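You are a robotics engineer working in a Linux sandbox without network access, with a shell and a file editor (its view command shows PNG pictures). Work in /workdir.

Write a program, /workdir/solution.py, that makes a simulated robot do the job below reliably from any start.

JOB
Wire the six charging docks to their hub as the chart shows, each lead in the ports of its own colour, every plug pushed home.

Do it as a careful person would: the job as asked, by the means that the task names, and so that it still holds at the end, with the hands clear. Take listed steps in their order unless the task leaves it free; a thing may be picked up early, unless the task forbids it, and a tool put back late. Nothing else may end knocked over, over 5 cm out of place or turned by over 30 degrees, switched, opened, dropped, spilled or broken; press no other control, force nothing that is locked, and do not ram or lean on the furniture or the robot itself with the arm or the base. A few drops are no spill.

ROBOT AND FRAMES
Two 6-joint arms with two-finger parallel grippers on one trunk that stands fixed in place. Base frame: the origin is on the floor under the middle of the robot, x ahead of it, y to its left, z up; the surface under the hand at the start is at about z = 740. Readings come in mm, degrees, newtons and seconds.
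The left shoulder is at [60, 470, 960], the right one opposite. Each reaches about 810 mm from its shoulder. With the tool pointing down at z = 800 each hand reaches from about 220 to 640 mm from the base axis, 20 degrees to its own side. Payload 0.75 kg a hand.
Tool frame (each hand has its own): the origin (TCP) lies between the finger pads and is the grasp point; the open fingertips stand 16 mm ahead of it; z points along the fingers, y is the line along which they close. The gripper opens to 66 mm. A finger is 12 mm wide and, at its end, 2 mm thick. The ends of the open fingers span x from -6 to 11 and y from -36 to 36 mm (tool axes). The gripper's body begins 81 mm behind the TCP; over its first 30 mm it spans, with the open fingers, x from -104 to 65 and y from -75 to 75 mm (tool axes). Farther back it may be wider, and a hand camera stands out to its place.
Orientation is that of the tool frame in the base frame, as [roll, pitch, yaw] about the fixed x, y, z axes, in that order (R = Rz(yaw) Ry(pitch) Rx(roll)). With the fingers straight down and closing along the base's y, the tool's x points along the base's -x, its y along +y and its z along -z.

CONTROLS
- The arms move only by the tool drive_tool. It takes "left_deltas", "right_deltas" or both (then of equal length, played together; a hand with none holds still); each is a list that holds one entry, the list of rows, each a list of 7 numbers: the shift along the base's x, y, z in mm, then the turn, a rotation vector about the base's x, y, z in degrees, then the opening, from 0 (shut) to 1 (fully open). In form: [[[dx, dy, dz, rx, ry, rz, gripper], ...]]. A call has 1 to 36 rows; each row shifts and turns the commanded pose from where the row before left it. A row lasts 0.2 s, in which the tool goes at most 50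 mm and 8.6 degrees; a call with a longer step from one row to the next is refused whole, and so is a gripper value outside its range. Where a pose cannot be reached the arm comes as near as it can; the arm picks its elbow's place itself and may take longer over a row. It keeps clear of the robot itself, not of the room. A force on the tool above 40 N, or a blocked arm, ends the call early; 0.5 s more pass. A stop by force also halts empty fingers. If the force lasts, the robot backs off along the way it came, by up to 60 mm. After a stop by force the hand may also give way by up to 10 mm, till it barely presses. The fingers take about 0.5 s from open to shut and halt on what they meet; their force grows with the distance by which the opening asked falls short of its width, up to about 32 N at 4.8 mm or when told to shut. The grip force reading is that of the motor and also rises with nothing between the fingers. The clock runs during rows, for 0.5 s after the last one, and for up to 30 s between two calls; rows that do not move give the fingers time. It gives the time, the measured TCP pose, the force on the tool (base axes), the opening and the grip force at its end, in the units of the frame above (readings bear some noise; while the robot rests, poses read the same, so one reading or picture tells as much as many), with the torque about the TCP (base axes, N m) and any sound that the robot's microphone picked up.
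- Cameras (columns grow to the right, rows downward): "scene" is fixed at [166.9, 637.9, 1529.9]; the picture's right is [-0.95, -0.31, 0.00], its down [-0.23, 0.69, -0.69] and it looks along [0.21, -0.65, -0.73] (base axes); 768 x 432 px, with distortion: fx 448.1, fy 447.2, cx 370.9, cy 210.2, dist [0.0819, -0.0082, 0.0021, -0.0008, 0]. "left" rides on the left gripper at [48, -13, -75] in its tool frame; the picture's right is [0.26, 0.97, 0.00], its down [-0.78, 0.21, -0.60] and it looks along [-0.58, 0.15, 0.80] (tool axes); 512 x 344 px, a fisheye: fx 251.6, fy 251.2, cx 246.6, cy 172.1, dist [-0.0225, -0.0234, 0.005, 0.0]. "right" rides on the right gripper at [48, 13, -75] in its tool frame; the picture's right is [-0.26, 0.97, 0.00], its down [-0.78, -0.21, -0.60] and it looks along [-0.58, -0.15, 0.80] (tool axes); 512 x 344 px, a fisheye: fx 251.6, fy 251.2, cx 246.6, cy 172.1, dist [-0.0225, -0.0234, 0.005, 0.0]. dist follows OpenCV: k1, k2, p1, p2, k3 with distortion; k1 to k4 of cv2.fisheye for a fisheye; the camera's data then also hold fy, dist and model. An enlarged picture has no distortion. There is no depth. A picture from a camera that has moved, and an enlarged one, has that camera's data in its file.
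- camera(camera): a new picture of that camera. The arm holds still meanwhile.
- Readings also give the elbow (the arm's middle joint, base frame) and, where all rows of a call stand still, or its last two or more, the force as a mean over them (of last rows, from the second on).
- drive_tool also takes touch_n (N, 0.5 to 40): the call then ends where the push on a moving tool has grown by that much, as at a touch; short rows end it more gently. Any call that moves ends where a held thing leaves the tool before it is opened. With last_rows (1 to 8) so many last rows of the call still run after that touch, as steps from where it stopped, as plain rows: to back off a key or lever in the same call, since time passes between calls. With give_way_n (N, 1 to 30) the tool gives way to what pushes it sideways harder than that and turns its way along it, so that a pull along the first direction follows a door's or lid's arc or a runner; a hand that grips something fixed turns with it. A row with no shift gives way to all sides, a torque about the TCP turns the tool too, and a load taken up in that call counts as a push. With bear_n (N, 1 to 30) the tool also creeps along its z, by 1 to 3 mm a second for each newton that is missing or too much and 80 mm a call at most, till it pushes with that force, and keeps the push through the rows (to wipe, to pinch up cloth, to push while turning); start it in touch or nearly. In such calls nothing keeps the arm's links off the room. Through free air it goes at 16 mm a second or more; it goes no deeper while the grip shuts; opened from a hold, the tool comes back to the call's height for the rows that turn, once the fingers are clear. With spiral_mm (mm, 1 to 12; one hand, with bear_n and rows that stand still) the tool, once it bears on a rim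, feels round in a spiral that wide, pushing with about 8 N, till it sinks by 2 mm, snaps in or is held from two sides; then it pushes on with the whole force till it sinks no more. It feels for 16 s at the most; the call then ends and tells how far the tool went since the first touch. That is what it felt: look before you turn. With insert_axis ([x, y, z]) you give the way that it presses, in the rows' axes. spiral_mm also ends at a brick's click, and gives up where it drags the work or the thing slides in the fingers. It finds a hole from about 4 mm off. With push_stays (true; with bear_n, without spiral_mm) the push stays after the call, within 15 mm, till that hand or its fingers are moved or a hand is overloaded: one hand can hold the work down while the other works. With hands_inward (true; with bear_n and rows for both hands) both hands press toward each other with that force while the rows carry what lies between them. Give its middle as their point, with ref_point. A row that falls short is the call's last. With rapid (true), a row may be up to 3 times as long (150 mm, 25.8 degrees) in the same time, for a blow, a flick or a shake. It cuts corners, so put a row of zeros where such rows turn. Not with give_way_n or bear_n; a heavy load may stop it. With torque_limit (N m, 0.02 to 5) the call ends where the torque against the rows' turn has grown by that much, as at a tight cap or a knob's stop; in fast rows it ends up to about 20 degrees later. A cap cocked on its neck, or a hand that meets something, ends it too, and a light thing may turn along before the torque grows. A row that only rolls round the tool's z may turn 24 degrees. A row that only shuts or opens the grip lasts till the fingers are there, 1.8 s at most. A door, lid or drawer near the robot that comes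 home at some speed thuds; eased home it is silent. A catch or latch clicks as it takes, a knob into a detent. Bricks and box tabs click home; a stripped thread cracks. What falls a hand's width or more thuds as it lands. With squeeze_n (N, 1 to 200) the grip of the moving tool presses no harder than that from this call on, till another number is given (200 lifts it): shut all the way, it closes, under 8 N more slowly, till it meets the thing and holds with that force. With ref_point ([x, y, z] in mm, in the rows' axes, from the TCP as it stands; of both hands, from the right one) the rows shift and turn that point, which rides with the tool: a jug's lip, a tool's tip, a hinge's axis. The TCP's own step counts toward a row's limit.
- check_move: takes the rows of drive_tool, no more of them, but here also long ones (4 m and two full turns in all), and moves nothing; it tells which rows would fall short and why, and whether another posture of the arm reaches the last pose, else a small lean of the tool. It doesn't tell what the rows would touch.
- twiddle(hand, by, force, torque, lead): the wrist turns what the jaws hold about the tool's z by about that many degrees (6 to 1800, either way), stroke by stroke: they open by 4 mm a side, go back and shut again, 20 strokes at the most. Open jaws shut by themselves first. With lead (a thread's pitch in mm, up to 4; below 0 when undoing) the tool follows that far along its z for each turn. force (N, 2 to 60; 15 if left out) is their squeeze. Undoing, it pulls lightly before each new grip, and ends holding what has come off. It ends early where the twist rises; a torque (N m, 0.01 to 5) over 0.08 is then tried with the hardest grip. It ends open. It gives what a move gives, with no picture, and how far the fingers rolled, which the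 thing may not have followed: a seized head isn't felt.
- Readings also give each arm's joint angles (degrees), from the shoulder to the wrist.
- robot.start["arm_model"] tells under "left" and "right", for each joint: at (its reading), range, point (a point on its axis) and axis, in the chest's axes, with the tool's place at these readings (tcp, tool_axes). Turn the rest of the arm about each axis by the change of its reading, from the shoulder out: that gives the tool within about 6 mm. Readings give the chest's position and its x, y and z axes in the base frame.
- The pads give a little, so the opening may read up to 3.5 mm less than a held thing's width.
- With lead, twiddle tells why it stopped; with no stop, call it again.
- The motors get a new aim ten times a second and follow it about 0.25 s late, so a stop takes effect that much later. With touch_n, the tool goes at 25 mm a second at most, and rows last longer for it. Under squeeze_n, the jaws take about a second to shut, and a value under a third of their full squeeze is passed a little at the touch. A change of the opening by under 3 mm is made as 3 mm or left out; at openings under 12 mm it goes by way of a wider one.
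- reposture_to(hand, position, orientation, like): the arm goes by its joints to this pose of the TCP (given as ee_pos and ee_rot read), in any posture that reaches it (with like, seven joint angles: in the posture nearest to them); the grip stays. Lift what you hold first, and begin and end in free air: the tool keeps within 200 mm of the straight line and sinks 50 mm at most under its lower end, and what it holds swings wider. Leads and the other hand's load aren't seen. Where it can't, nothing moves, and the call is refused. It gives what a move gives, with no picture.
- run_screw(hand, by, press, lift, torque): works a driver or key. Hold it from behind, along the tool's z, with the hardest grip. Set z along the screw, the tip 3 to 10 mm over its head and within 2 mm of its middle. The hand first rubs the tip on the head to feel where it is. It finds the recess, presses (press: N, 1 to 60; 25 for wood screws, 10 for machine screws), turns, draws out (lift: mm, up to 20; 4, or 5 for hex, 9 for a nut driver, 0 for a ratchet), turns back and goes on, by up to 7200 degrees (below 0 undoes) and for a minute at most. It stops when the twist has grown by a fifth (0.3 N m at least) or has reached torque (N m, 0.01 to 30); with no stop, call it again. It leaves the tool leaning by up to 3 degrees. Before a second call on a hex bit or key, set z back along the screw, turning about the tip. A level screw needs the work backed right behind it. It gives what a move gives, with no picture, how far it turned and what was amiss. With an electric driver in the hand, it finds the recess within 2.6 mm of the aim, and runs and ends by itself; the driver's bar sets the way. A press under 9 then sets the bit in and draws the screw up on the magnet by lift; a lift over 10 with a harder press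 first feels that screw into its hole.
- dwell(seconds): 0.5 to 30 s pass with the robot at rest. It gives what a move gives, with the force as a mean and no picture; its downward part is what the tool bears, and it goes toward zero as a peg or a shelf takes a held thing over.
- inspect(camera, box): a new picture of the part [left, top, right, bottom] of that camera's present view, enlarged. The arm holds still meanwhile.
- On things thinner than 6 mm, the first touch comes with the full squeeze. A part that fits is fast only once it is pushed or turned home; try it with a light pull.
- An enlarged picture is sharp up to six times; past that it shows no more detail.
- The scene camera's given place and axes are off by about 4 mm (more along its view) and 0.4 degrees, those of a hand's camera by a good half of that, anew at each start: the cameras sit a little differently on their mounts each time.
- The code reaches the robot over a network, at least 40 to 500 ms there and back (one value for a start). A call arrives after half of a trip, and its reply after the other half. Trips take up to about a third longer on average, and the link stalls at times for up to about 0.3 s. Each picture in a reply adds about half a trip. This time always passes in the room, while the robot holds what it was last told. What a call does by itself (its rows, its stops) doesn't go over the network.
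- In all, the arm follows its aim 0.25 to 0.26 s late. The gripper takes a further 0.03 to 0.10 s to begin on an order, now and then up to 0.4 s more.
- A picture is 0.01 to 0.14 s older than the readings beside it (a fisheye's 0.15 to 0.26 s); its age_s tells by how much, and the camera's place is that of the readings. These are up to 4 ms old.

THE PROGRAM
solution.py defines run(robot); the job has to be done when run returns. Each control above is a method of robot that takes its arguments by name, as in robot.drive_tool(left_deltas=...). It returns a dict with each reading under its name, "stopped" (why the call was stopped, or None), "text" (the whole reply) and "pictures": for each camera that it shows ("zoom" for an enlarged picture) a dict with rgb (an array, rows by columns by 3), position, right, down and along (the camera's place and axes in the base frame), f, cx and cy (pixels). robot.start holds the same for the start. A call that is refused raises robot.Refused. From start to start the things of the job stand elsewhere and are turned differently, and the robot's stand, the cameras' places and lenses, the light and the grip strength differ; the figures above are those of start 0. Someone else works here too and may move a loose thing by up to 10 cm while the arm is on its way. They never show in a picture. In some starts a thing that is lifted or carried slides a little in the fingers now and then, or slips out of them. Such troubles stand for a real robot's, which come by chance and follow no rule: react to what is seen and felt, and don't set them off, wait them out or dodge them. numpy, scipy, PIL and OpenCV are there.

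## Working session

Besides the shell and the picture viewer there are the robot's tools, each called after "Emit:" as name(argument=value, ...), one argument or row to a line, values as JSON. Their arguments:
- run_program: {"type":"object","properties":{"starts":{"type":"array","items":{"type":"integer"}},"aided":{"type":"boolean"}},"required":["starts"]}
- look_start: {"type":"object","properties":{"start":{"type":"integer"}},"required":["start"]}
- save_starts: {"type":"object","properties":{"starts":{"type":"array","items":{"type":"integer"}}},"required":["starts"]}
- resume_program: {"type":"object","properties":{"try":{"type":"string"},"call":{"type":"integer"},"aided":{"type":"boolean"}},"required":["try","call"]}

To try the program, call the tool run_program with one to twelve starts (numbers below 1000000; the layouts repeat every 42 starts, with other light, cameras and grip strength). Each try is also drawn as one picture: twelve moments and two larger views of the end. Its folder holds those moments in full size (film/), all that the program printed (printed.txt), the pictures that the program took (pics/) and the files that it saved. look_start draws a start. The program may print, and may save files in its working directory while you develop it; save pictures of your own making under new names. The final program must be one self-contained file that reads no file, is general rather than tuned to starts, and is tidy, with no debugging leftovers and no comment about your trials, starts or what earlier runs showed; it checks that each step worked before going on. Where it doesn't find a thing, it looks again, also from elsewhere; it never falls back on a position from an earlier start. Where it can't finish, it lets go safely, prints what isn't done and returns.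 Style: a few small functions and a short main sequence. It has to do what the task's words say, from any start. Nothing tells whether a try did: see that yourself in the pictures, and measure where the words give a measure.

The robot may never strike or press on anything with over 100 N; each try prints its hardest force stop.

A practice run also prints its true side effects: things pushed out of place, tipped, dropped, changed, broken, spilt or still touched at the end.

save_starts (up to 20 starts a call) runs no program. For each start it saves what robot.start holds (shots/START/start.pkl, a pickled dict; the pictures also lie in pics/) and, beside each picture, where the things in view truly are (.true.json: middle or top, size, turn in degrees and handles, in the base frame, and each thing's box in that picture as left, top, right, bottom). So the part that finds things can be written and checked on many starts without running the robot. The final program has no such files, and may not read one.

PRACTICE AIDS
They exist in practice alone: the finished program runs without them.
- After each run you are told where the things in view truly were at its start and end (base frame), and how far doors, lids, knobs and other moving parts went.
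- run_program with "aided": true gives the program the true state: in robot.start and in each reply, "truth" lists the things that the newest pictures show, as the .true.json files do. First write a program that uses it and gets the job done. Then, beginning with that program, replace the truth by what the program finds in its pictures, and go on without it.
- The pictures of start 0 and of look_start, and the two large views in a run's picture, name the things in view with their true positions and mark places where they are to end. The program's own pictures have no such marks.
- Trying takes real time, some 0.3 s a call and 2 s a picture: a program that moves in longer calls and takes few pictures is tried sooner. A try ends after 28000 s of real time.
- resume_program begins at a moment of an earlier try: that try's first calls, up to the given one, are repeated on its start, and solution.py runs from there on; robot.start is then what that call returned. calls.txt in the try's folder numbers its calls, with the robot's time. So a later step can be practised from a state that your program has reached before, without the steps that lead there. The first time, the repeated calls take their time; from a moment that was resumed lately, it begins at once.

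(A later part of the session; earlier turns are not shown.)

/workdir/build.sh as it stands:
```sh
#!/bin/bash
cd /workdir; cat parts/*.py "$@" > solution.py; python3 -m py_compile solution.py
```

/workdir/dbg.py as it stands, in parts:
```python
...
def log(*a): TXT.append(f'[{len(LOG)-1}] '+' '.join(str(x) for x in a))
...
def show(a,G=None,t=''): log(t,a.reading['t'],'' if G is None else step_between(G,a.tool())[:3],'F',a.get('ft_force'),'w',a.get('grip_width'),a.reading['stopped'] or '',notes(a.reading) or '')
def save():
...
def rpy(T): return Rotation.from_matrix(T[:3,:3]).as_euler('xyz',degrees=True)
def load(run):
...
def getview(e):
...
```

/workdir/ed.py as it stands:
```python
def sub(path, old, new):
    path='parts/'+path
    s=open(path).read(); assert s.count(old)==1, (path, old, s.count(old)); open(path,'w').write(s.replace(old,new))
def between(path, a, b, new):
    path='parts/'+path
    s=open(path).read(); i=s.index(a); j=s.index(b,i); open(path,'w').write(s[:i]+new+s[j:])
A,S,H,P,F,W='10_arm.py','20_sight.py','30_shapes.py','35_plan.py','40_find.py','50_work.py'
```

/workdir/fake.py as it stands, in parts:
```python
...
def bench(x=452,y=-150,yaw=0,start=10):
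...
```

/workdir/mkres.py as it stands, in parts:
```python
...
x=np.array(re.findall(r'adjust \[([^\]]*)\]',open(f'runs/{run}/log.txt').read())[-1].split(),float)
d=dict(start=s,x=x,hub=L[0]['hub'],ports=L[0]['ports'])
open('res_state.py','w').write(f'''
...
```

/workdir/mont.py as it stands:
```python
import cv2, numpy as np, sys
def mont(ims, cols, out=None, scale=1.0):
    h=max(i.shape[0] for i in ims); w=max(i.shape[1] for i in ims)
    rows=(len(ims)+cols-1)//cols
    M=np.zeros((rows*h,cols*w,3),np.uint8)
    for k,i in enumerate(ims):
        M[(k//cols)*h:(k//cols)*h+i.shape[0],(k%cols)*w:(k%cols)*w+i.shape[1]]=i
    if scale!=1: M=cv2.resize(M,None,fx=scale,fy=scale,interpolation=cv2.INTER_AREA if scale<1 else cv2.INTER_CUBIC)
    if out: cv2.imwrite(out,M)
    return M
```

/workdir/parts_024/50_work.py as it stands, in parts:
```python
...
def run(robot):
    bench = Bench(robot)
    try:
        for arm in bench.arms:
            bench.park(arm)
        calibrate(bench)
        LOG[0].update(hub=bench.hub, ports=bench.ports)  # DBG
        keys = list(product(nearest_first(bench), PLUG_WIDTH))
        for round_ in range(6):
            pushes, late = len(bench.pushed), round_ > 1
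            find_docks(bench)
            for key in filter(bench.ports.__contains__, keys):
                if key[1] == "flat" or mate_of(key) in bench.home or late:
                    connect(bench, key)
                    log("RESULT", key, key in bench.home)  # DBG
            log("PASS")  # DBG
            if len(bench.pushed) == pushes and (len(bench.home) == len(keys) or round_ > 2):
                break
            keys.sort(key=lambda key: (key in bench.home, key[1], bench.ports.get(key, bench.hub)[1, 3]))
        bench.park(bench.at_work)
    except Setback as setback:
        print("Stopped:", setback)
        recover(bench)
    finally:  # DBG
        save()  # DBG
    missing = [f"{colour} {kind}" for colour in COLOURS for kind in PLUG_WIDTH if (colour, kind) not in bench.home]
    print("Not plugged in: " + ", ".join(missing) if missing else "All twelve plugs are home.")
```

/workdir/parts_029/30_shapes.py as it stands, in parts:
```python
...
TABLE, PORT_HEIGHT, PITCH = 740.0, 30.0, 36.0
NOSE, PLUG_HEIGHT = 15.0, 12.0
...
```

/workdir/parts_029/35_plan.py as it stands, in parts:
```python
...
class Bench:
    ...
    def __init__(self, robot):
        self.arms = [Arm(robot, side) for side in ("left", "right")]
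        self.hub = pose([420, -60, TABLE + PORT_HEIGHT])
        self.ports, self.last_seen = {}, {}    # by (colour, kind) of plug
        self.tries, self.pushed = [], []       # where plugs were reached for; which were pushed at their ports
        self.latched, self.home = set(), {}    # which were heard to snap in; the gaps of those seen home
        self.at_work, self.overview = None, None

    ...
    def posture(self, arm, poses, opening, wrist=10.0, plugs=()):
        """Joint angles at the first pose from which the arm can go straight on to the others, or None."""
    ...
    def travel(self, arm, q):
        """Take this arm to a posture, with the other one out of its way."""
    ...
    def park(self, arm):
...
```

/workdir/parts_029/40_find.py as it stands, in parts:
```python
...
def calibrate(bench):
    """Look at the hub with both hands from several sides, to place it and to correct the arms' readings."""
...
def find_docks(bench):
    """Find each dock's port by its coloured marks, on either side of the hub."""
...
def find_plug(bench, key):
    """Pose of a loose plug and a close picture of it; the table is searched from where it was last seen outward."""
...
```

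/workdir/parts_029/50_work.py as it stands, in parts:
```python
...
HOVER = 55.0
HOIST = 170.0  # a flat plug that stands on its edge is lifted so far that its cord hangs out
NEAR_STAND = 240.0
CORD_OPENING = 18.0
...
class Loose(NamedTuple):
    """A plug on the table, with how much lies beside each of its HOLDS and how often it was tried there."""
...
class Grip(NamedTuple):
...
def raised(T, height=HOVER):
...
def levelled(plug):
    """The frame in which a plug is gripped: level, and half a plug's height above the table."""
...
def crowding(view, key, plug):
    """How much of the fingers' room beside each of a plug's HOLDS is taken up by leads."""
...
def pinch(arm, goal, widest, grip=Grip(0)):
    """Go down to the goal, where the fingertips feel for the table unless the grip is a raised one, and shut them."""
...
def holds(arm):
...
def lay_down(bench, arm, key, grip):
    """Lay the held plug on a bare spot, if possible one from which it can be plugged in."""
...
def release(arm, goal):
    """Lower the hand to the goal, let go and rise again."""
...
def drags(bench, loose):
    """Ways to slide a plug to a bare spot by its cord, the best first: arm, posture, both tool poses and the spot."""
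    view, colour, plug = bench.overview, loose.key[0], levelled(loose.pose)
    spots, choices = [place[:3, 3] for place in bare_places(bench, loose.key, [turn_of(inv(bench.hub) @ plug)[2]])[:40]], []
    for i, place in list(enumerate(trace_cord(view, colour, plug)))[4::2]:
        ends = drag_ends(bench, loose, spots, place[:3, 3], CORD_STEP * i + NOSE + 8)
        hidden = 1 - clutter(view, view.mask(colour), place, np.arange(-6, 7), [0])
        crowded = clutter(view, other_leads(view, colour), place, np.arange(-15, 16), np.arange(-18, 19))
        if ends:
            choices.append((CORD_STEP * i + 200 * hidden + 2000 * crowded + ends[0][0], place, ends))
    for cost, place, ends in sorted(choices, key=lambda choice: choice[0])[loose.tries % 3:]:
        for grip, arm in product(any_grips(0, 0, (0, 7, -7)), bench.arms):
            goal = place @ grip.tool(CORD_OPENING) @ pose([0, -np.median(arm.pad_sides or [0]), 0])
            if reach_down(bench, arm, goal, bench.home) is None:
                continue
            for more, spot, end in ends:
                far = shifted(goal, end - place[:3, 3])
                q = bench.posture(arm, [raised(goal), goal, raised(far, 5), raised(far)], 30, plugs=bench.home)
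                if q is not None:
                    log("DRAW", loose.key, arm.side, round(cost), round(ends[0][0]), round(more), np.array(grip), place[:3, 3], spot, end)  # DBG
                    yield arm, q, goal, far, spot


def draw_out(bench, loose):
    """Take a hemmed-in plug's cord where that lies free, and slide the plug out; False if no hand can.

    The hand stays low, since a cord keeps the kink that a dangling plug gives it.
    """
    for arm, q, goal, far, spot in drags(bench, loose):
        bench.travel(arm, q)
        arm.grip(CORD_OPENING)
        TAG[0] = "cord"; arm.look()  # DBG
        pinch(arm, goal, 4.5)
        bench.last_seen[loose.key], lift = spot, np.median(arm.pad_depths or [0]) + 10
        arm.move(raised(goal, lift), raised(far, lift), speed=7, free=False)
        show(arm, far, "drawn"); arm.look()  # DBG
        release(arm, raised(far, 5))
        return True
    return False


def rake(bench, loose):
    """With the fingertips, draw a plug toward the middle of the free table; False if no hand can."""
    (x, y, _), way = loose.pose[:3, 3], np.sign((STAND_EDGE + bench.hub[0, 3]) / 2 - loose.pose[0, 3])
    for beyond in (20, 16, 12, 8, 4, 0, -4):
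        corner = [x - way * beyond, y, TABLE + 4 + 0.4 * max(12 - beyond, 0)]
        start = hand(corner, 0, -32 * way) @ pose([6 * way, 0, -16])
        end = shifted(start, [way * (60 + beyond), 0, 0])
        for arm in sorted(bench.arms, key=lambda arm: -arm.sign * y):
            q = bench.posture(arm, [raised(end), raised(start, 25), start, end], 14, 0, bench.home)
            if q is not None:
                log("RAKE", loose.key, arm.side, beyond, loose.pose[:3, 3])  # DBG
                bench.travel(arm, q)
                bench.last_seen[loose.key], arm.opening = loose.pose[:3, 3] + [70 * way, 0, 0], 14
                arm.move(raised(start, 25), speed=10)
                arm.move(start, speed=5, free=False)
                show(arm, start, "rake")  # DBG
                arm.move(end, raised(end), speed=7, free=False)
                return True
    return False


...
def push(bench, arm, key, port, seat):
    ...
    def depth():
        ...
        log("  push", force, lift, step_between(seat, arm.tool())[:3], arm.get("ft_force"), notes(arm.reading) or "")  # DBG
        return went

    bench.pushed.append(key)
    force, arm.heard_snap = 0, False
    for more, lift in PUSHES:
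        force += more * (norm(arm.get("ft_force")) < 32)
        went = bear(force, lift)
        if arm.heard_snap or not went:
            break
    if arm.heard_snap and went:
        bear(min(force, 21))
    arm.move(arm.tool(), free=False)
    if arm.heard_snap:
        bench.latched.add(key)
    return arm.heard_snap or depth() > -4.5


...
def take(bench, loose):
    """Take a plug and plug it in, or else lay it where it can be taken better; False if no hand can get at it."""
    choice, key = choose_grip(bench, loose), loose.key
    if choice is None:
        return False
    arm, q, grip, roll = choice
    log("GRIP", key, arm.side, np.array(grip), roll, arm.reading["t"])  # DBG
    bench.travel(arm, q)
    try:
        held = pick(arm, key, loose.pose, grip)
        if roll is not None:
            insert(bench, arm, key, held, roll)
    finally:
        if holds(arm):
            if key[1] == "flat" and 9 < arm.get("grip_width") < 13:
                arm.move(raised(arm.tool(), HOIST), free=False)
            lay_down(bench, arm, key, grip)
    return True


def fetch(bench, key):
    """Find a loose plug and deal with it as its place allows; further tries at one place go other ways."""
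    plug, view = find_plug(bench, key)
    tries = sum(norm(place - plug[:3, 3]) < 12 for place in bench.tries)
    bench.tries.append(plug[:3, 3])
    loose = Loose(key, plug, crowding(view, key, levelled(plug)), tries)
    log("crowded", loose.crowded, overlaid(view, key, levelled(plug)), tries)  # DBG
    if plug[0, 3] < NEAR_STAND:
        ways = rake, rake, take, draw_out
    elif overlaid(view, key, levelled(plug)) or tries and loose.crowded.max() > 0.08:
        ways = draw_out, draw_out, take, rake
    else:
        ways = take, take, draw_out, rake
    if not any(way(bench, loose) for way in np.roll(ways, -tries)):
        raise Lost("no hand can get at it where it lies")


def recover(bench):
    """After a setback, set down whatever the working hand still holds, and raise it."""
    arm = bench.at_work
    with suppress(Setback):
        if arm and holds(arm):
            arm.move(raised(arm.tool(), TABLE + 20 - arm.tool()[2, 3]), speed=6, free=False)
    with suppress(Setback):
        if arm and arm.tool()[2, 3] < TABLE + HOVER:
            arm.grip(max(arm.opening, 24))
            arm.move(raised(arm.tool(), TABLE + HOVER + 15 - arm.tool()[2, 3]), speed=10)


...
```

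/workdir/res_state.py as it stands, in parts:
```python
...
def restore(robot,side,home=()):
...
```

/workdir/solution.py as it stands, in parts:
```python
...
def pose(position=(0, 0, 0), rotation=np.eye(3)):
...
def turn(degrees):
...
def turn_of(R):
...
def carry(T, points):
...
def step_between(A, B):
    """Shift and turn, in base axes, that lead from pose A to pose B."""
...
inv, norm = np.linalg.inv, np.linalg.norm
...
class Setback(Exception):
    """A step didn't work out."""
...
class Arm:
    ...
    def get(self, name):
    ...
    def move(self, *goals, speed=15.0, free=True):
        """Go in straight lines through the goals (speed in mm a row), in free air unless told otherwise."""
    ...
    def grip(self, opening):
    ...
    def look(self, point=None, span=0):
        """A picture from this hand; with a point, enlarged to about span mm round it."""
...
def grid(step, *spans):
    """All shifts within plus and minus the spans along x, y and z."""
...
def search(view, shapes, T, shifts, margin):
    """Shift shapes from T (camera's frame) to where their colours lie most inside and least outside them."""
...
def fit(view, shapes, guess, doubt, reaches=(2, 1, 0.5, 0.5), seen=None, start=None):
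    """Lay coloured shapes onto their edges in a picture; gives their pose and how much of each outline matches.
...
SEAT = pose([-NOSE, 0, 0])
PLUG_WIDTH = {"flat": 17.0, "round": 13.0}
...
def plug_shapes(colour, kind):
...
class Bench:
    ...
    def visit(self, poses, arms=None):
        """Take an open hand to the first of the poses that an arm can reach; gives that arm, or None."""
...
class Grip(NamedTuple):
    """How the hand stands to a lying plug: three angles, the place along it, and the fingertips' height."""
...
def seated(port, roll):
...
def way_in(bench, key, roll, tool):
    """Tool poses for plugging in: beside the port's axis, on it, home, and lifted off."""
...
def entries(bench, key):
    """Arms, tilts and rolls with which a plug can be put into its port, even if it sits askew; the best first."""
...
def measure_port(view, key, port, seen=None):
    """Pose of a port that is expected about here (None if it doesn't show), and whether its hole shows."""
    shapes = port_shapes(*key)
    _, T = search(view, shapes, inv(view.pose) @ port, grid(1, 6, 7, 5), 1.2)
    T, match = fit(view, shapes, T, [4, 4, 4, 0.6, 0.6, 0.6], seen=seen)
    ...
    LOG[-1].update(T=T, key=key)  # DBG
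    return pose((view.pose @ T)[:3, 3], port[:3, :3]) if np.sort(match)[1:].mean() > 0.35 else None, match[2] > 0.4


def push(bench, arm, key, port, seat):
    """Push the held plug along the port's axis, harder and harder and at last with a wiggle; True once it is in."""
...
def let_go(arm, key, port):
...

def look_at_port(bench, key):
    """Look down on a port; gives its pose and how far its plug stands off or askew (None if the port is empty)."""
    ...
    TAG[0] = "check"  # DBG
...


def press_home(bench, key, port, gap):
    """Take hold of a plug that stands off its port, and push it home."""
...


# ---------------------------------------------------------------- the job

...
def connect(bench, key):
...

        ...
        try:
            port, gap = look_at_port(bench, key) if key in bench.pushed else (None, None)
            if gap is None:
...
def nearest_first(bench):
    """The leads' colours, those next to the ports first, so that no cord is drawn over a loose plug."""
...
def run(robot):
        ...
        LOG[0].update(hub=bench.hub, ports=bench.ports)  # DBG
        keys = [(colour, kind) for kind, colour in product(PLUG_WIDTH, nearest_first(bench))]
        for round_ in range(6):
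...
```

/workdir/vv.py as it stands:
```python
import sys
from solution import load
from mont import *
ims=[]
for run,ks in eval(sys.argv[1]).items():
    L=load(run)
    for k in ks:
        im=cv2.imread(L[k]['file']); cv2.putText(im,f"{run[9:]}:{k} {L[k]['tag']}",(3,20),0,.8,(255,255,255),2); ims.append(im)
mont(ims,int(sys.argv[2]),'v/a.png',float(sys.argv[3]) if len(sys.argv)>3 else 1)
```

```bash
cd /workdir && python3 - <<'E'
from ed import *
between(W,'def look_at_port(bench, key):','# ---------------------------------------------------------------- the job','''def plug_in_port(view, key, seat, hole):
    """Pose of a plug that sits in a port, straight or askew, or None."""
    shapes, seat = plug_shapes(*key), inv(view.pose) @ seat
    score, plug = search(view, shapes, seat @ pose([-3, 0, 0]), grid(0.5, 5, 1.5, 0), 1.0)
    log("straight", round(score, 2), hole)  # DBG
    if score > 0.22 and hole < 0.4:
        doubt = [5, 1, 0.3, 1 if key[1] == "flat" else 15, 1, 3]
        return view.pose @ fit(view, shapes, seat, doubt, seen=free_outline, start=plug)[0]
    starts = [seat @ inv(SEAT) @ pose(rotation=turn([0, -droop, yaw])) @ SEAT @ pose([-5, 0, 0])
              for yaw in range(-24, 25, 4) for droop in (0, 8, 16)]
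    score, plug = max((search(view, shapes, T, grid(1, 4, 2, 0), 1.0) for T in starts), key=lambda r: r[0])
    log("askew", round(score, 2), step_between(seat, plug))  # DBG
    return view.pose @ plug if score > 0.4 and hole < 0.85 else None


def look_at_port(bench, key):
    """Look down on a port; gives its pose, its plug's, and how far that stands off or askew (None if there is none)."""
    port = bench.ports[key]
    arm, tilt, roll = entries(bench, key)[0]
    bench.visit([way_in(bench, key, roll, Grip(tilt).tool())[3]], [arm])
    TAG[0] = "check"  # DBG
    view = arm.look(carry(port, [-12, 0, 5]), 95)
    seen, hole = measure_port(view, key, port)
    port = port if seen is None else seen
    plug = plug_in_port(view, key, seated(port, roll), hole)
    if plug is None:
        return port, None, None
    x, y, _ = (inv(seated(port, roll)) @ plug)[:3, 3]
    log("home?", step_between(np.eye(4), inv(seated(port, roll)) @ plug))  # DBG
    return port, plug, max(-x, 2 * abs(y) - 1.6)


def press_home(bench, key, port, plug):
    """Take hold of a plug that stands off its port, set it straight and push it home."""
    arm, tilt, roll = entries(bench, key)[0]
    tool, seat = Grip(tilt, along=-3).tool() @ pose([0, -np.median(arm.pad_sides or [0]), 0]), seated(port, roll)
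    off = inv(seat) @ plug
    start, arm.opening = seat @ pose(off[:3, 3], turn(turn_of(off) * [0, 0, 1])) @ tool, PLUG_WIDTH[key[1]] + 11
    arm.move(start @ pose([0, 0, -22]), speed=8)
    try:
        arm.move(start, speed=5, free=False)
        arm.grip(0)
        log("PRESS", key, arm.get("grip_width"))  # DBG
        if arm.get("grip_width") < 9:
            raise Setback("the fingers missed it")
        if abs(off[1, 3]) > 1.5:
            arm.move(seat @ pose([off[0, 3], 0, 0]) @ tool, speed=2, free=False)
        push(bench, arm, key, port, seat @ tool)
    finally:
        let_go(arm, key, port)


''')
sub(W,'''and whether its hole shows."""''','''and how well its hole shows."""''')
sub(W,'''else None, match[2] > 0.4''','''else None, match[2]''')
sub(W,'''            port, gap = look_at_port(bench, key) if key in bench.pushed else (None, None)''','''            port, plug, gap = look_at_port(bench, key) if key in bench.pushed else (None, None, None)''')
sub(W,'''press_home(bench, key, port, gap)''','''press_home(bench, key, port, plug)''')
sub(W,'''        keys = [(colour, kind) for kind, colour in product(PLUG_WIDTH, nearest_first(bench))]''','''        keys = list(product(nearest_first(bench), PLUG_WIDTH))''')
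E
./build.sh dbg.py; cat > t_port.py <<'E'
from solution import *
import re,sys
from multiprocessing import Pool
def job(run):
    L=load(run); T=open(f'runs/{run}/log.txt').read().split('\n'); out=[]
    for a,b in zip(T,T[1:]):
        if 'home?' in b and float(b.split('home?')[1].split()[0])<0.35:
            k=int(re.match(r'\[(\d+)',b).group(1)); e=L[k]; v=getview(e); key=e['key']; port=L[0]['ports'][key]
            seen,hole=measure_port(v,key,port); port=port if seen is None else seen
            p=plug_in_port(v,key,seated(port,0),hole)
            out.append((run,k,key,hole,TXT[-1],p is not None))
    return out
runs=[r.split('/')[1] for r in glob.glob('runs/02[0149]_start*')]
res=[x for o in Pool(8).map(job,runs) for x in o]
print(len(res),'none:',sorted(set(float(r[4].split()[2]) for r in res if not r[5])))
for r in res:
    if r[5] or float(r[4].split()[2])>0.3: print(*r)
E
python3 t_port.py
```

```text
multiprocessing.pool.RemoteTraceback: 
"""
Traceback (most recent call last):
  File "/workdir/t_port.py", line 9, in job
    seen,hole=measure_port(v,key,port); port=port if seen is None else seen
              ~~~~~~~~~~~~^^^^^^^^^^^^
  File "/workdir/solution.py", line 1071, in measure_port
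    LOG[-1].update(T=T, key=key)  # DBG
    ~~~^^^^
IndexError: list index out of range
"""

The above exception was the direct cause of the following exception:

Traceback (most recent call last):
  File "/workdir/t_port.py", line 14, in <module>
    res=[x for o in Pool(8).map(job,runs) for x in o]
                    ~~~~~~~~~~~^^^^^^^^^^
IndexError: list index out of range
```

```bash
cd /workdir && sed -i 's/^def job(run):/LOG.append({})\ndef job(run):/' t_port.py && python3 t_port.py 2>&1 | cut -c1-170 | tail -30
```

```text
87 none: [0.06, 0.07, 0.09, 0.13, 0.15, 0.18, 0.2, 0.23, 0.26]
029_start6 136 ('orange', 'flat') 0.0 [0] straight 0.31 0.0 True
021_start25 134 ('blue', 'flat') 0.0 [0] straight 0.26 0.0 True
020_start8 178 ('orange', 'flat') 0.0 [0] straight 0.25 0.0 True
029_start0 194 ('green', 'flat') 0.3333333333333333 [0] askew 0.59 [-5.54 -0.5  -2.19  1.33 10.44 -5.77] True
029_start0 209 ('green', 'flat') 0.3333333333333333 [0] askew 0.59 [-5.55 -0.47 -2.17  1.36 10.45 -5.74] True
029_start0 223 ('green', 'flat') 0.3333333333333333 [0] askew 0.56 [-5.55 -0.49 -2.15  1.3  10.45 -5.76] True
029_start0 224 ('green', 'flat') 0.5384615384615384 [0] askew 0.62 [-5.43 -2.14 -5.15  0.91  6.95 -3.85] True
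029_start0 256 ('green', 'flat') 0.5384615384615384 [0] askew 0.6 [ -5.83  -4.74   1.02 -14.34  13.54  -3.34] True
029_start0 292 ('green', 'flat') 0.5641025641025641 [0] askew 0.61 [-5.44 -2.34 -5.06  0.71  6.91 -3.96] True
024_start27 136 ('red', 'flat') 0.0 [0] straight 0.28 0.0 True
```

```bash
cd /workdir && python3 - <<'E'
from ed import *
sub(W,'''        release(arm, raised(far, 5))
''','''        arm.grip(CORD_OPENING)
        arm.move(raised(far, lift + 18), raised(goal, ALOFT), speed=10, free=False)
''')
sub(W,'''    The hand stays low, since a cord keeps the kink that a dangling plug gives it.
''','''    The hand stays low, since a cord keeps the kink that a dangling plug gives it,
    and leaves back over its way, so that any cord it has pushed goes slack and drops off.
''')
sub(W,'''[raised(goal), goal, raised(far, 5), raised(far)]''','''[raised(goal), goal, raised(far, 5), raised(goal, ALOFT)]''')
sub(W,'''HOIST = 170.0  # a flat plug that stands on its edge is lifted so far that its cord hangs out
''','''ALOFT = 125.0  # above all cords
''')
sub(W,'''            if key[1] == "flat" and 9 < arm.get("grip_width") < 13:
                arm.move(raised(arm.tool(), HOIST), free=False)
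''','')
sub(W,'''        if arm and arm.tool()[2, 3] < TABLE + HOVER:
            arm.grip(max(arm.opening, 24))
            arm.move(raised(arm.tool(), TABLE + HOVER + 15 - arm.tool()[2, 3]), speed=10)''','''        if arm and arm.tool()[2, 3] < TABLE + ALOFT:
            arm.grip(max(arm.opening, 24))
            arm.move(raised(arm.tool(), TABLE + ALOFT + 10 - arm.tool()[2, 3]), speed=10)''')
E
python3 lg.py 029_start39 0 9999 'DRAW|SETBACK|RAKE|PRESS|STOPPED|REFUSED|lay down' 120;python3 lg.py 029_start6 0 9999 'DRAW|SETBACK|RAKE|PRESS|STOPPED|REFUSED|lay down' 120;python3 lg.py 029_start23 0 9999 'DRAW|SETBACK|RAKE|PRESS|STOPPED|REFUSED|lay down' 120; python3 lg.py 029_start27 0 9999 'DRAW|SETBACK|RAKE|PRESS|STOPPED|REFUSED|lay down' 120; tail -3 runs/029_start0/calls.txt; awk '$2>1240 && $2<1250' runs/029_start0/calls.txt;  awk '$2>2900 && $2<2944' runs/029_start24/calls.txt | head -3;  python3 lg.py 029_start24 300 9999 'GRIP|DRAW|SETBACK|lay down|shut|PASS' 100 | tail -12
```

```text
[93] RAKE orange flat right 20 [ 228.6 -136.2 744.5]
[134] RAKE purple round right 20 [ 233.7 -395.8 744.8]
[140] STOPPED right stopped in row 3 right hand: limit at 42 N ; the commanded pose is now the measured one [stopped in 
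[148] STOPPED right stopped in row 4 right hand: limit at 41 N ; the commanded pose is now the measured one [stopped in 
[148] SETBACK the right arm stopped short
[154] SETBACK it doesnt lie as it was seen
[159] DRAW purple round right 60 4 4 [20 0 0 0 0] [ 368.9 -362.5 746 ] [ 351.9 -424.2 746.8] [ 283.1 -439.1 747.1]
[160] SETBACK the fingers missed it or caught something else
[163] RAKE purple round right 0 [ 441.0 -366.0 748.8]
[166] DRAW purple round right 59 9 530 [20 0 0 0 0] [ 381.4 -367.6 746 ] [ 353.5 -304.2 746.8] [ 302.9 -287.6 746.9]
[189] REFUSED [ 13.8 2.4 152.4 -67.4 -10.3 62.2] [ 20.4 -4.1 149.0 -32.2 14.1 37.9]
[90] lay down [-105 -120 -24] [0 0 0.3] True
[92] DRAW green round right 260 165 165 [20 0 0 0 0] [ 366.3 -342.0 746 ] [ 395.8 -286.9 746.8] [ 360.0 -274.8 746.8]
[96] DRAW green round right 205 149 204 [20 0 0 0 0] [ 353.7 -283.7 746 ] [ 321.0 -317.3 746.8] [ 285.2 -305.3 746.8]
[136] PRESS orange flat 16.2
[136] STOPPED right stopped in row 4 right hand: limit at 40 N ; the commanded pose is now the measured one [stopped in 
[51] STOPPED left stopped in row 4 left hand: the arm was blocked; the commanded pose is now the measured one [stopped i
[93] DRAW red round left 280 40 40 [20 0 0 0 0] [388.2 111.5 746 ] [397.1 171.3 746.4] [313.3 17.7 747.2]
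[71] lay down [-155 0 -24] [ 0 0 -0.7] True
[76] lay down [-130 90 -24] [ 0 0 -0.7] True
[76] SETBACK it doesnt sit well in the fingers
[81] lay down [-105 90 -24] [ 0 0 -0.7] True
[81] SETBACK it doesnt sit well in the fingers
1286 1750.2 s inspect
1287 1752.2 s reposture_to
1288 1753.5 s dwell
845 1240.1 s inspect
846 1241.2 s reposture_to
847 1242.4 s dwell
848 1242.5 s inspect
849 1244.3 s reposture_to
850 1245.5 s dwell
851 1245.6 s camera
852 1246.9 s reposture_to
853 1248.1 s dwell
854 1248.2 s camera
855 1248.5 s inspect
1859 2900.8 s drive_tool
1860 2902.2 s reposture_to
1861 2903.5 s dwell
[379] shut 2792.8 [0.8 1.0 3.5] F [-1.2 -1.4 1.4] w 10.9
[381] lay down [-130 -30 -24] [ 0 0 -1.0] True
[381] SETBACK it doesnt sit well in the fingers
[384] GRIP blue flat right [ 30 -12 0 3 0] 0 2820.9
[385] shut 2836.5 [-0.1 1.7 3.0] F [-0.7 -3 1 ] w 10.9
[387] lay down [-130 30 -24] [ 0 0 -1.0] True
[387] SETBACK it doesnt sit well in the fingers
[390] GRIP blue flat right [20 0.9 0 3 0 ] 0 2864.5
[391] shut 2880.6 [0.5 0.9 3.1] F [-0.9 -2.6 2.2] w 11.0
[393] lay down [-130 -30 -24] [ 0 0 -1.0] True
[393] SETBACK it doesnt sit well in the fingers
[404] PASS
```

```bash
cd /workdir && python3 lg.py 029_start39 134 150 'GRIP|held|port|from|push|home|STOP|hover|shut' 130; python3 lg.py 029_start6 135 137 'port|from|push|home|STOP|PRESS' 130;  python3 lg.py 029_start23 48 52 'GRIP|held|port|from|push|home|STOP|PRESS' 130; python3 vv.py "{'029_start39':[139,140,148,153],'029_start6':[136,137],'029_start23':[51],'029_start24':[384]}" 4 0.7
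```

```text
[136] GRIP purple round right [25 0 0 -1 3.5] -15 714.1
[137] hover 0.9 [-1.0 -1.8 0.3 0.0 5.2 0.0]
[137] shut 726.5 [-0.1 -0.3 2.1 ] F [-0.6 0 -1.1] w 12.8
[139] held [0.8 0.8] [ 1.1 -0.2 0.9 -1.6 -0.0 0.3] 12.4
[140] port [ 0.8 0.3 -0.9] [0.9 1 0.9]
[140] from [-14.2 2.1 0.3 -0.0 -0.1 0.3 ]
[140] push 0 0 [-8.1 -0.2 -0.4] [-8.2 -1.9 4.2]
[140] push 8 0 [-6.0 -0.2 -0.2 ] [-15.5 -1.9 5.8]
[140] push 14 0 [-3.4 -0.7 0.6] [-22.5 -1.9 9.6]
[140] STOPPED right stopped in row 3 right hand: limit at 42 N ; the commanded pose is now the measured one [stopped in row 3 righ
[140] push 19 0 [-3.3 -0.7 0.8] [-1.6 1.7 6 ] [stopped in row 3 right hand: limit at 42 N ; the commanded pose is now the measured
[141] port [ 0.4 0.2 -0.9] [0.8 1 0.5]
[141] home? 0.5 [-2.9 -0.9 -0.0 -1.3 -0.0 1.9] [0.5 0.6]
[147] GRIP purple round right [20 0 0 -1 0] 0 771.8
[148] hover 0.5 [13.7 -1.1 2.3 -1.5 0.3 0.1]
[148] STOPPED right stopped in row 4 right hand: limit at 41 N ; the commanded pose is now the measured one [stopped in row 4 righ
[149] port [ 0.4 0.1 -0.7] [0.8 1 0.4]
[149] home? 0.4 [-2.9 -0.9 -0.0 -1.6 0.0 2.0] [0.6 0.5]
[135] port [-0.8 -0.1 0.6] [0.8 1 0 ]
[135] home? 0.5 [ 0.2 -0.3 -0 -0.0 0.0 1.0] [0.5 1 ]
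[136] port [-0.2 -0.2 0.4] [0.7 1 0 ]
[136] home? 0.3 [-0.3 -1.2 -0.0 -0.3 -0.0 4.0] [0.5 0.8]
[136] PRESS orange flat 16.2
[136] push 0 0 [-1.5 1.1 0.1] [-9.6 -8.6 5.2]
[136] push 8 0 [-1.3 0.9 0.1] [-18 -7.6 4.3]
[136] push 14 0 [-0.1 0.2 -0.0] [-25.5 -6.8 6 ]
[136] push 19 0 [ 0.0 -0.1 -0.0] [-27.5 -5.7 6.2]
[136] push 23 0 [ 0.2 -0.3 0.0] [-32.5 -1.9 7.9]
[136] push 23 1.5 [ 0.1 -0.4 0.3] [-26.2 -1.2 -3.4]
[136] push 25 -1.5 [ 0.4 -0.4 0.0] [-37.4 -7.5 9.6]
[136] push 25 1 [ 0.5 -0.4 0.0] [-30.1 1 10.1]
[136] STOPPED right stopped in row 4 right hand: limit at 40 N ; the commanded pose is now the measured one [stopped in row 4 righ
[136] push 27 -1 [0 0.0 0.2] [-3.2 -1.5 7.9] [stopped in row 4 right hand: limit at 40 N ; the commanded pose is now the measured 
[137] port [-0.3 -0.1 0.9] [0.8 1 0 ]
[137] home? 0.5 [ 0.1 0.1 -0.0 -0.6 -0.1 -0.0] [0.5 0.8]
[50] held [0.6 0.6 0.2 0.6 0.2] [ 0.1 -0.0 0.8 0.0 0.4 0.5] 16.0
[51] port [ 6.1 2.5 -0.5] [0.7 0 0 ]
[51] from [-15.4 0.9 -3.7 0.1 0.2 -0.2]
[51] push 0 0 [-15.2 -3.9 -4.8] [-13.1 12.1 3.8]
[51] push 8 0 [-14.9 -3.9 -5.2] [-19.8 8.2 5.1]
[51] push 14 0 [-14.7 -3.8 -5.2] [-19.9 -3.4 3.3]
[51] push 19 0 [-15.0 -3.6 -5.4] [-28.4 9.4 2.1]
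[51] push 23 0 [-15.0 -3.5 -5.3] [-25.1 -1.8 2.1]
[51] push 25 1.5 [-14.9 -3.5 -5.4] [-26.6 -2.6 0.6]
[51] push 27 -1.5 [-14.8 -3.6 -5.4] [-31.3 6.2 1.9]
[51] STOPPED left stopped in row 4 left hand: the arm was blocked; the commanded pose is now the measured one [stopped in row 4 le
[51] push 29 1 [-15.4 -4.9 -5.6] [ 0 -1.9 -0.4] [stopped in row 4 left hand: the arm was blocked; the commanded pose is now the me
[52] held [0.7 0.6 0.3 0.7 0.2] [ 0.4 0.1 0.6 -0.1 -0.5 0.7] 16.0
```

View /workdir/v/a.png

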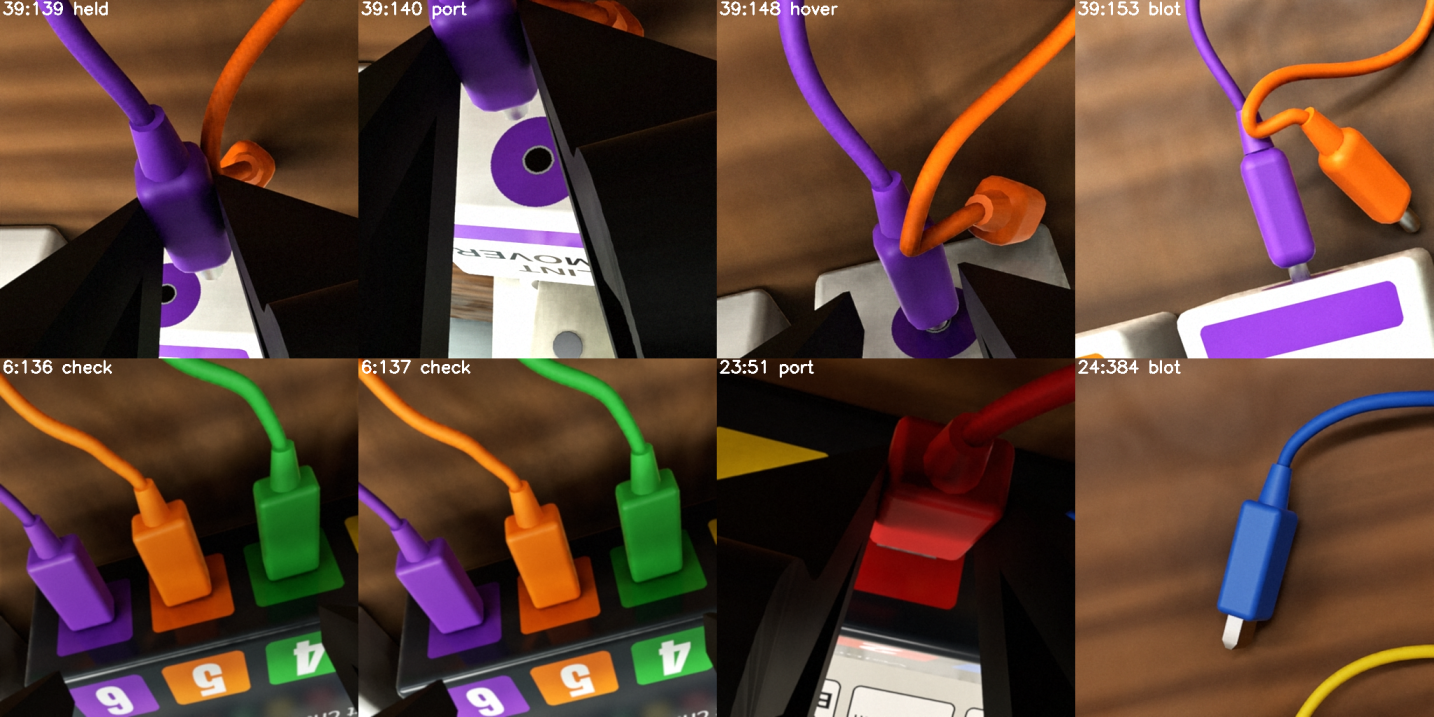

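```bash
cd /workdir
python3 - <<'E'
from ed import *
sub(W,'''def rake(bench, loose):''','''def roll_over(bench, loose):
    """Take a flat plug that stands on its edge by the sleeve, and roll it over, either way in turn; False if no hand can."""
    leans = np.linspace(-36, 42, 8) * (-1) ** bench.rolls
    for tilt, twist, arm in product((20, 10, 30), (0, 180), bench.arms):
        aside = pose([0, -np.median(arm.pad_sides or [0]), 0])
        upright = Grip(tilt, 0, twist, -NOSE - 10, 4)
        way = [levelled(loose.pose) @ upright._replace(lean=lean, rise=4 * (1 - abs(lean) / 42)).tool(14) @ aside for lean in leans]
        q = bench.posture(arm, [raised(way[4]), raised(way[0]), *way, raised(way[-1])], 16, 7, bench.home)
        if q is not None:
            log("ROLL", loose.key, arm.side, tilt, twist, leans[0])  # DBG
            bench.rolls += 1
            bench.on_edge.discard(loose.key)
            bench.travel(arm, q)
            arm.opening = 15
            arm.move(raised(way[0], 35))
            pinch(arm, way[0], 9, upright._replace(lean=leans[0], rise=0))
            arm.move(*[raised(T, np.median(arm.pad_depths or [0]) + 1) for T in way[1:]], free=False)
            show(arm, way[-1], "rolled"); arm.look()  # DBG
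            arm.grip(14)
            arm.move(way[-1] @ pose([0, 0, -25]), raised(way[4]), speed=8)
            return True
    return False


def rake(bench, loose):''')
sub(P,'''        self.at_work, self.overview''','''        self.on_edge, self.rolls = set(), 0    # flat plugs felt to stand on an edge; how often one was rolled
        self.at_work, self.overview''')
sub(W,'''        if holds(arm):
            lay_down(''','''        if holds(arm):
            if key[1] == "flat" and 9 < arm.get("grip_width") < 13:
                bench.on_edge.add(key)
            lay_down(''')
sub(W,'''        ways = draw_out, draw_out, take, rake
''','''        ways = draw_out, draw_out, take, rake
    elif key in bench.on_edge:
        ways = roll_over, roll_over, take, draw_out
''')
sub(W,'''        if arm.heard_snap or not went:
            break''','''        if arm.heard_snap or not went or force > 10 and depth() < -12:
            break''')
E
sed -i "s/hub=L\[0\]\['hub'\],ports=L\[0\]\['ports'\]/hub=L[0].get('hub'),ports=L[0].get('ports',{})/" mkres.py
./build.sh dbg.py && python3 mkres.py 028_start11 11 && sed -n '1,/return items/p' e3.py > e7.py && cat >> e7.py <<'E'
def run(robot):
    b=restore(robot,'left',HOME); key=('blue','flat')
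    try:
        if b.hub is None:
            b.hub=pose([500,0,770])
            for a in b.arms: b.park(a)
            calibrate(b); find_docks(b)
        for n in range(8):
            try:
                plug,view=find_plug(b,key); print(n,plug[:3,3],rpy(plug))
                loose=Loose(key,plug,crowding(view,key,levelled(plug)),0)
                if key in b.on_edge and roll_over(b,loose): print('rolled'); continue
                take(b,loose); print('took',b.at_work.get('grip_width'))
                if key in b.latched: break
            except Setback as s: print(s); recover(b)
    finally: save()
E
echo "HOME=()" > h.py; ./build.sh dbg.py res_state.py h.py e7.py; tail -2 runs/028_start11/calls.txt
```

```text
435 718.8 s inspect
436 719.1 s camera
```

Emit:
resume_program(
  try="028_start11",
  call=436,
)

```text
start 11: the program ran to its end; ended at 906 s after 140 calls; force stops 0; side effects: none; picture: runs/031_start11/film.png
truly, at the start (base frame, mm): blue lead middle [423.0, 309.0, 744.0]; flat blue plug middle [358.0, 154.0, 746.0], turned 150.0 degrees; round blue plug middle [472.0, 470.0, 746.0], turned -16.0 degrees; yellow lead middle [298.0, 209.0, 742.0]; flat yellow plug middle [267.0, 42.0, 746.0], turned 170.0 degrees; round yellow plug middle [329.0, 376.0, 746.0], turned -10.0 degrees; red lead middle [421.0, 234.0, 742.0]; flat red plug middle [455.0, 68.0, 746.0], turned -168.0 degrees; round red plug middle [386.0, 398.0, 746.0], turned 11.0 degrees; green lead middle [440.0, -229.0, 742.0]; flat green plug middle [405.0, -64.0, 746.0], turned 12.0 degrees; round green plug middle [476.0, -396.0, 746.0], turned -168.0 degrees; purple lead middle [317.0, -305.0, 742.0]; flat purple plug middle [296.0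, -137.0, 746.0], turned 7.0 degrees; round purple plug middle [338.0, -474.0, 746.0], turned -173.0 degrees; orange lead middle [353.0, -123.0, 742.0]
truly, at the end (base frame, mm): blue lead middle [397.0, 203.0, 754.0]; flat blue plug middle [487.0, 90.0, 770.0], turned 90.0 degrees; round blue plug middle [402.0, 368.0, 746.0], turned 163.0 degrees; yellow lead middle [295.0, 209.0, 742.0]; flat yellow plug middle [267.0, 42.0, 746.0], turned 170.0 degrees; round yellow plug middle [329.0, 376.0, 746.0], turned -10.0 degrees; red lead middle [383.0, 231.0, 744.0]; flat red plug middle [302.0, 109.0, 746.0], turned 149.0 degrees; round red plug middle [385.0, 383.0, 746.0], turned 2.0 degrees; green lead middle [461.0, -207.0, 743.0]; flat green plug middle [398.0, -73.0, 746.0], turned 35.0 degrees; round green plug middle [464.0, -365.0, 746.0], turned 178.0 degrees; purple lead middle [317.0, -305.0, 742.0]; flat purple plug middle [296.0, -137.0, 746.0], turned 7.0 degrees; round purple plug middle [338.0, -474.0, 746.0], turned -173.0 degrees; orange lead middle [345.0, -122.0, 742.0]
0 [398.42  84.28 746.4 ] [ 22.34  -0.21 -15.57]
it doesn't sit well in the fingers
1 [395.13 105.06 745.28] [ -1.12  -1.21 -30.35]
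the port is out of reach as the plug sits in the fingers
2 [395.49  86.85 741.45] [  1.64  -2.37 -25.89]
took 24.8
{'GRIP': 3, '  from': 1, 'SETBACK': 0, 'STOPPED': 0, 'PRESS': 0, 'lay down': 2, 'RAKE': 0, 'DRAW': 0, 'REFUSED': 0, 'snap': 1}
```

```bash
cd /workdir && python3 mkres.py 029_start24 24 && echo "HOME=[(c,k) for c in COLOURS for k in PLUG_WIDTH if (c,k)!=('blue','flat')]" > h.py && ./build.sh dbg.py res_state.py h.py e7.py; python3 lg.py 029_start24 175 260 'shut|PASS' 100 | head -14; tail -3 runs/029_start24/calls.txt
```

```text
[176] shut 1103.5 [ 0.5 -1.7 2.5] F [ 1.1 -0.5 1.5] w 0.0
[180] shut 1141.1 [ 1.4 -3 6.5] F [ 1.3 -0.7 1.4] w 0.0
[184] shut 1177.3 [ 3.3 -1.8 4.6] F [1.1 0.1 6.3] w 2.7
[189] shut 1223.1 [ 1.0 -0.8 2.2] F [-0.7 1.8 0.6] w 10.9
[194] shut 1271.4 [ 0.7 -0.9 1.9] F [-1.2 2.5 1.6] w 10.9
[199] shut 1314.7 [0.4 0.7 1.9] F [-0.4 -1.2 2.3] w 10.9
[204] shut 1359.3 [ 0.4 -1.8 2.4 ] F [-1.8 3.1 0.1] w 10.9
[209] shut 1407.1 [ 0.9 -1.3 3.0] F [ 0.7 -1.2 3.1] w 0.3
[214] shut 1450.2 [ 1.1 -1.1 1.3] F [-0.3 0.6 -0.2] w 10.9
[219] shut 1495.3 [0.5 1.1 3.7] F [-3.1 -4.1 1.3] w 10.9
[224] shut 1541.3 [ 0.6 -0.2 1.2] F [-1.8 2.7 0.8] w 11.0
[229] shut 1584.5 [-0.0 0.7 2.0] F [0.3 0.1 2.2] w 10.9
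[236] PASS
[240] shut 1684.0 [0.2 1.1 1.9] F [0.5 1.7 0.8] w 10.9
1896 2940.3 s inspect
1897 2942.5 s reposture_to
1898 2943.8 s dwell
```

```bash
cd /workdir && awk '$2>1230 && $2<1258' runs/029_start24/calls.txt
```

```text
827 1230.2 s drive_tool
828 1232.8 s reposture_to
829 1234.3 s dwell
830 1237.0 s drive_tool
831 1238.7 s drive_tool
832 1241.4 s drive_tool
833 1243.7 s reposture_to
834 1245.0 s dwell
835 1247.0 s reposture_to
836 1248.3 s dwell
837 1248.5 s inspect
838 1250.4 s reposture_to
839 1251.7 s dwell
840 1251.9 s camera
841 1252.3 s inspect
842 1254.6 s reposture_to
843 1255.9 s dwell
```

Emit:
resume_program(
  try="029_start24",
  call=836,
)

```text
start 24: the program ran to its end; ended at 1311 s after 39 calls; force stops 4, the hardest at 51 N; side effects: none; picture: runs/032_start24/film.png
truly, at the start (base frame, mm): blue lead middle [342.0, 148.0, 742.0]; flat blue plug middle [335.0, -21.0, 746.0], turned 178.0 degrees; round blue plug middle [349.0, 317.0, 746.0], turned -2.0 degrees; yellow lead middle [260.0, 114.0, 742.0]; flat yellow plug middle [251.0, -56.0, 746.0], turned 177.0 degrees; round yellow plug middle [268.0, 283.0, 746.0], turned -3.0 degrees; red lead middle [402.0, 24.0, 742.0]; flat red plug middle [309.0, -120.0, 746.0], turned 161.0 degrees; round red plug middle [421.0, 201.0, 746.0], turned -19.0 degrees; green lead middle [361.0, -352.0, 743.0]; flat green plug middle [374.0, -176.0, 746.0], turned 9.0 degrees; round green plug middle [427.0, -511.0, 746.0], turned -171.0 degrees; purple lead middle [233.0, -423.0, 742.0]; flat purple plug middle [234.0, -254.0, 746.0], turned 0.0 degrees; round purple plug middle [232.0, -593.0, 746.0], turned 180.0 degrees; orange lead middle [385.0, -466.0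, 742.0]
truly, at the end (base frame, mm): blue lead middle [362.0, 52.0, 761.0]; flat blue plug middle [437.0, -60.0, 770.0], turned 90.0 degrees; round blue plug middle [437.0, 194.0, 770.0], turned -86.0 degrees; yellow lead middle [395.0, 34.0, 763.0]; flat yellow plug middle [437.0, -131.0, 770.0], turned -94.0 degrees; round yellow plug middle [436.0, 111.0, 770.0], turned -93.0 degrees; red lead middle [382.0, 9.0, 762.0]; flat red plug middle [437.0, -96.0, 770.0], turned -90.0 degrees; green lead middle [338.0, -263.0, 753.0]; flat green plug middle [437.0, -168.0, 770.0], turned -90.0 degrees; round green plug middle [438.0, -325.0, 770.0], turned -90.0 degrees; purple lead middle [349.0, -326.0, 759.0]; flat purple plug middle [437.0, -240.0, 770.0], turned -90.0 degrees; round purple plug middle [438.0, -410.0, 771.0], turned -90.0 degrees; orange lead middle [388.0, -356.0, 761.0]; flat orange plug middle [437.0, -205.0, 770.0], turned -88.0 degrees
0 [276.42 138.2  740.41] [  -0.3    -1.62 -138.75]
took 25.0
{'GRIP': 1, '  from': 1, 'SETBACK': 0, 'STOPPED': 0, 'PRESS': 0, 'lay down': 0, 'RAKE': 0, 'DRAW': 0, 'REFUSED': 0, 'snap': 1}
```

```bash
cd /workdir && python3 lg.py 029_start24 186 205 'lying|GRIP|lay down|shut|DRAW|SETB|hover' 150; python3 lg.py 032_start24 0 99 'lying|GRIP|lay down|shut|DRAW|SETB|hover' 150; diff <(sed -n '826,836p' runs/029_start24/calls.txt) <(sed -n '826,836p' runs/032_start24/calls.txt) | head; python3 - <<'E'
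from solution import *
from mont import *
L=load('029_start24')
fs=sorted(glob.glob('runs/032_start24/pics/*.png'),key=lambda f:int(f.split('/')[-1].split('_')[0]))
print(len(fs),fs[-12:])
n=len(pickle.load(open('runs/032_start24/log.pkl','rb')))
mont([cv2.imread(L[k]['file']) for k in (191,192,193,194)]+[cv2.imread(f) for f in fs[-n:][:4]],4,'v/a.png',0.75)
E
```

```text
[188] lying blue flat [0.5 0.2 0.9 0.5] [331.7 79.4 747.0] [ 90.0 -1.8 -95.5]
[188] GRIP blue flat left [20 0 0 -1 0] None 1206.8
[189] hover 0.8 [ 2.0 -2.9 0.9 -2.7 0.2 -0.1]
[189] shut 1223.1 [ 1.0 -0.8 2.2] F [-0.7 1.8 0.6] w 10.9
[190] lay down [-130 30 -24] [ 0 0 -1.0] True
[193] lying blue flat [0.5 0.2 0.9 0.5] [332.6 -31.4 745.6] [ 90.3 -2.6 -54.4]
[193] GRIP blue flat left [20 0 0 -1 0] None 1245.0
[194] hover 0.9 [ 1.7 -1 3.1 0.6 1.4 -0.0]
[194] shut 1271.4 [ 0.7 -0.9 1.9] F [-1.2 2.5 1.6] w 10.9
[195] lay down [-130 30 -24] [ 0 0 -1.0] True
[198] lying blue flat [0.5 0.2 0.9 0.3] [329.3 -29.5 745.9] [ 90.0 -1.9 -52.1]
[198] GRIP blue flat right [20 0 0 -5 0] None 1299.0
[199] hover 0.9 [ 0.6 -1.9 1.1 0.9 0.2 0.1]
[199] shut 1314.7 [0.4 0.7 1.9] F [-0.4 -1.2 2.3] w 10.9
[200] lay down [-130 -30 -24] [ 0 0 -1.0] True
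[203] lying blue flat [0.5 0.3 0.9 0.5] [324.9 -83.6 745.6] [ 90.3 -1.3 -62.9]
[203] GRIP blue flat left [20 0 0 -1 0] None 1292.3
[204] hover 0.9 [ 2.4 -2.4 2.3 -1.6 -2.2 -0.9]
[204] shut 1359.3 [ 0.4 -1.8 2.4 ] F [-1.8 3.1 0.1] w 10.9
[205] lay down [-130 30 -24] [ 0 0 -1.0] True
[2] lying blue flat [0.9 0.6 0.5 0.2] [276.4 138.2 740.4] [ -0.3 -1.6 -138.7]
[2] GRIP blue flat left [40 0 0 -1 0] 0 1265.4
[3] hover 0.8 [-4.4 -9.5 1.3 -3.4 1.0 -0.0]
[3] shut 1279.6 [ 1.0 -1.3 6.0] F [-0.7 4.6 9.6] w 15.8
1,11c1,11
< 826 1226.2 s inspect
< 827 1230.2 s drive_tool
< 828 1232.8 s reposture_to
< 829 1234.3 s dwell
< 830 1237.0 s drive_tool
< 831 1238.7 s drive_tool
< 832 1241.4 s drive_tool
< 833 1243.7 s reposture_to
< 834 1245.0 s dwell
7 ['runs/032_start24/pics/909_right.png', 'runs/032_start24/pics/915_left.png', 'runs/032_start24/pics/916_zoom.png', 'runs/032_start24/pics/920_zoom.png', 'runs/032_start24/pics/925_zoom.png', 'runs/032_start24/pics/930_zoom.png', 'runs/032_start24/pics/933_zoom.png']
```

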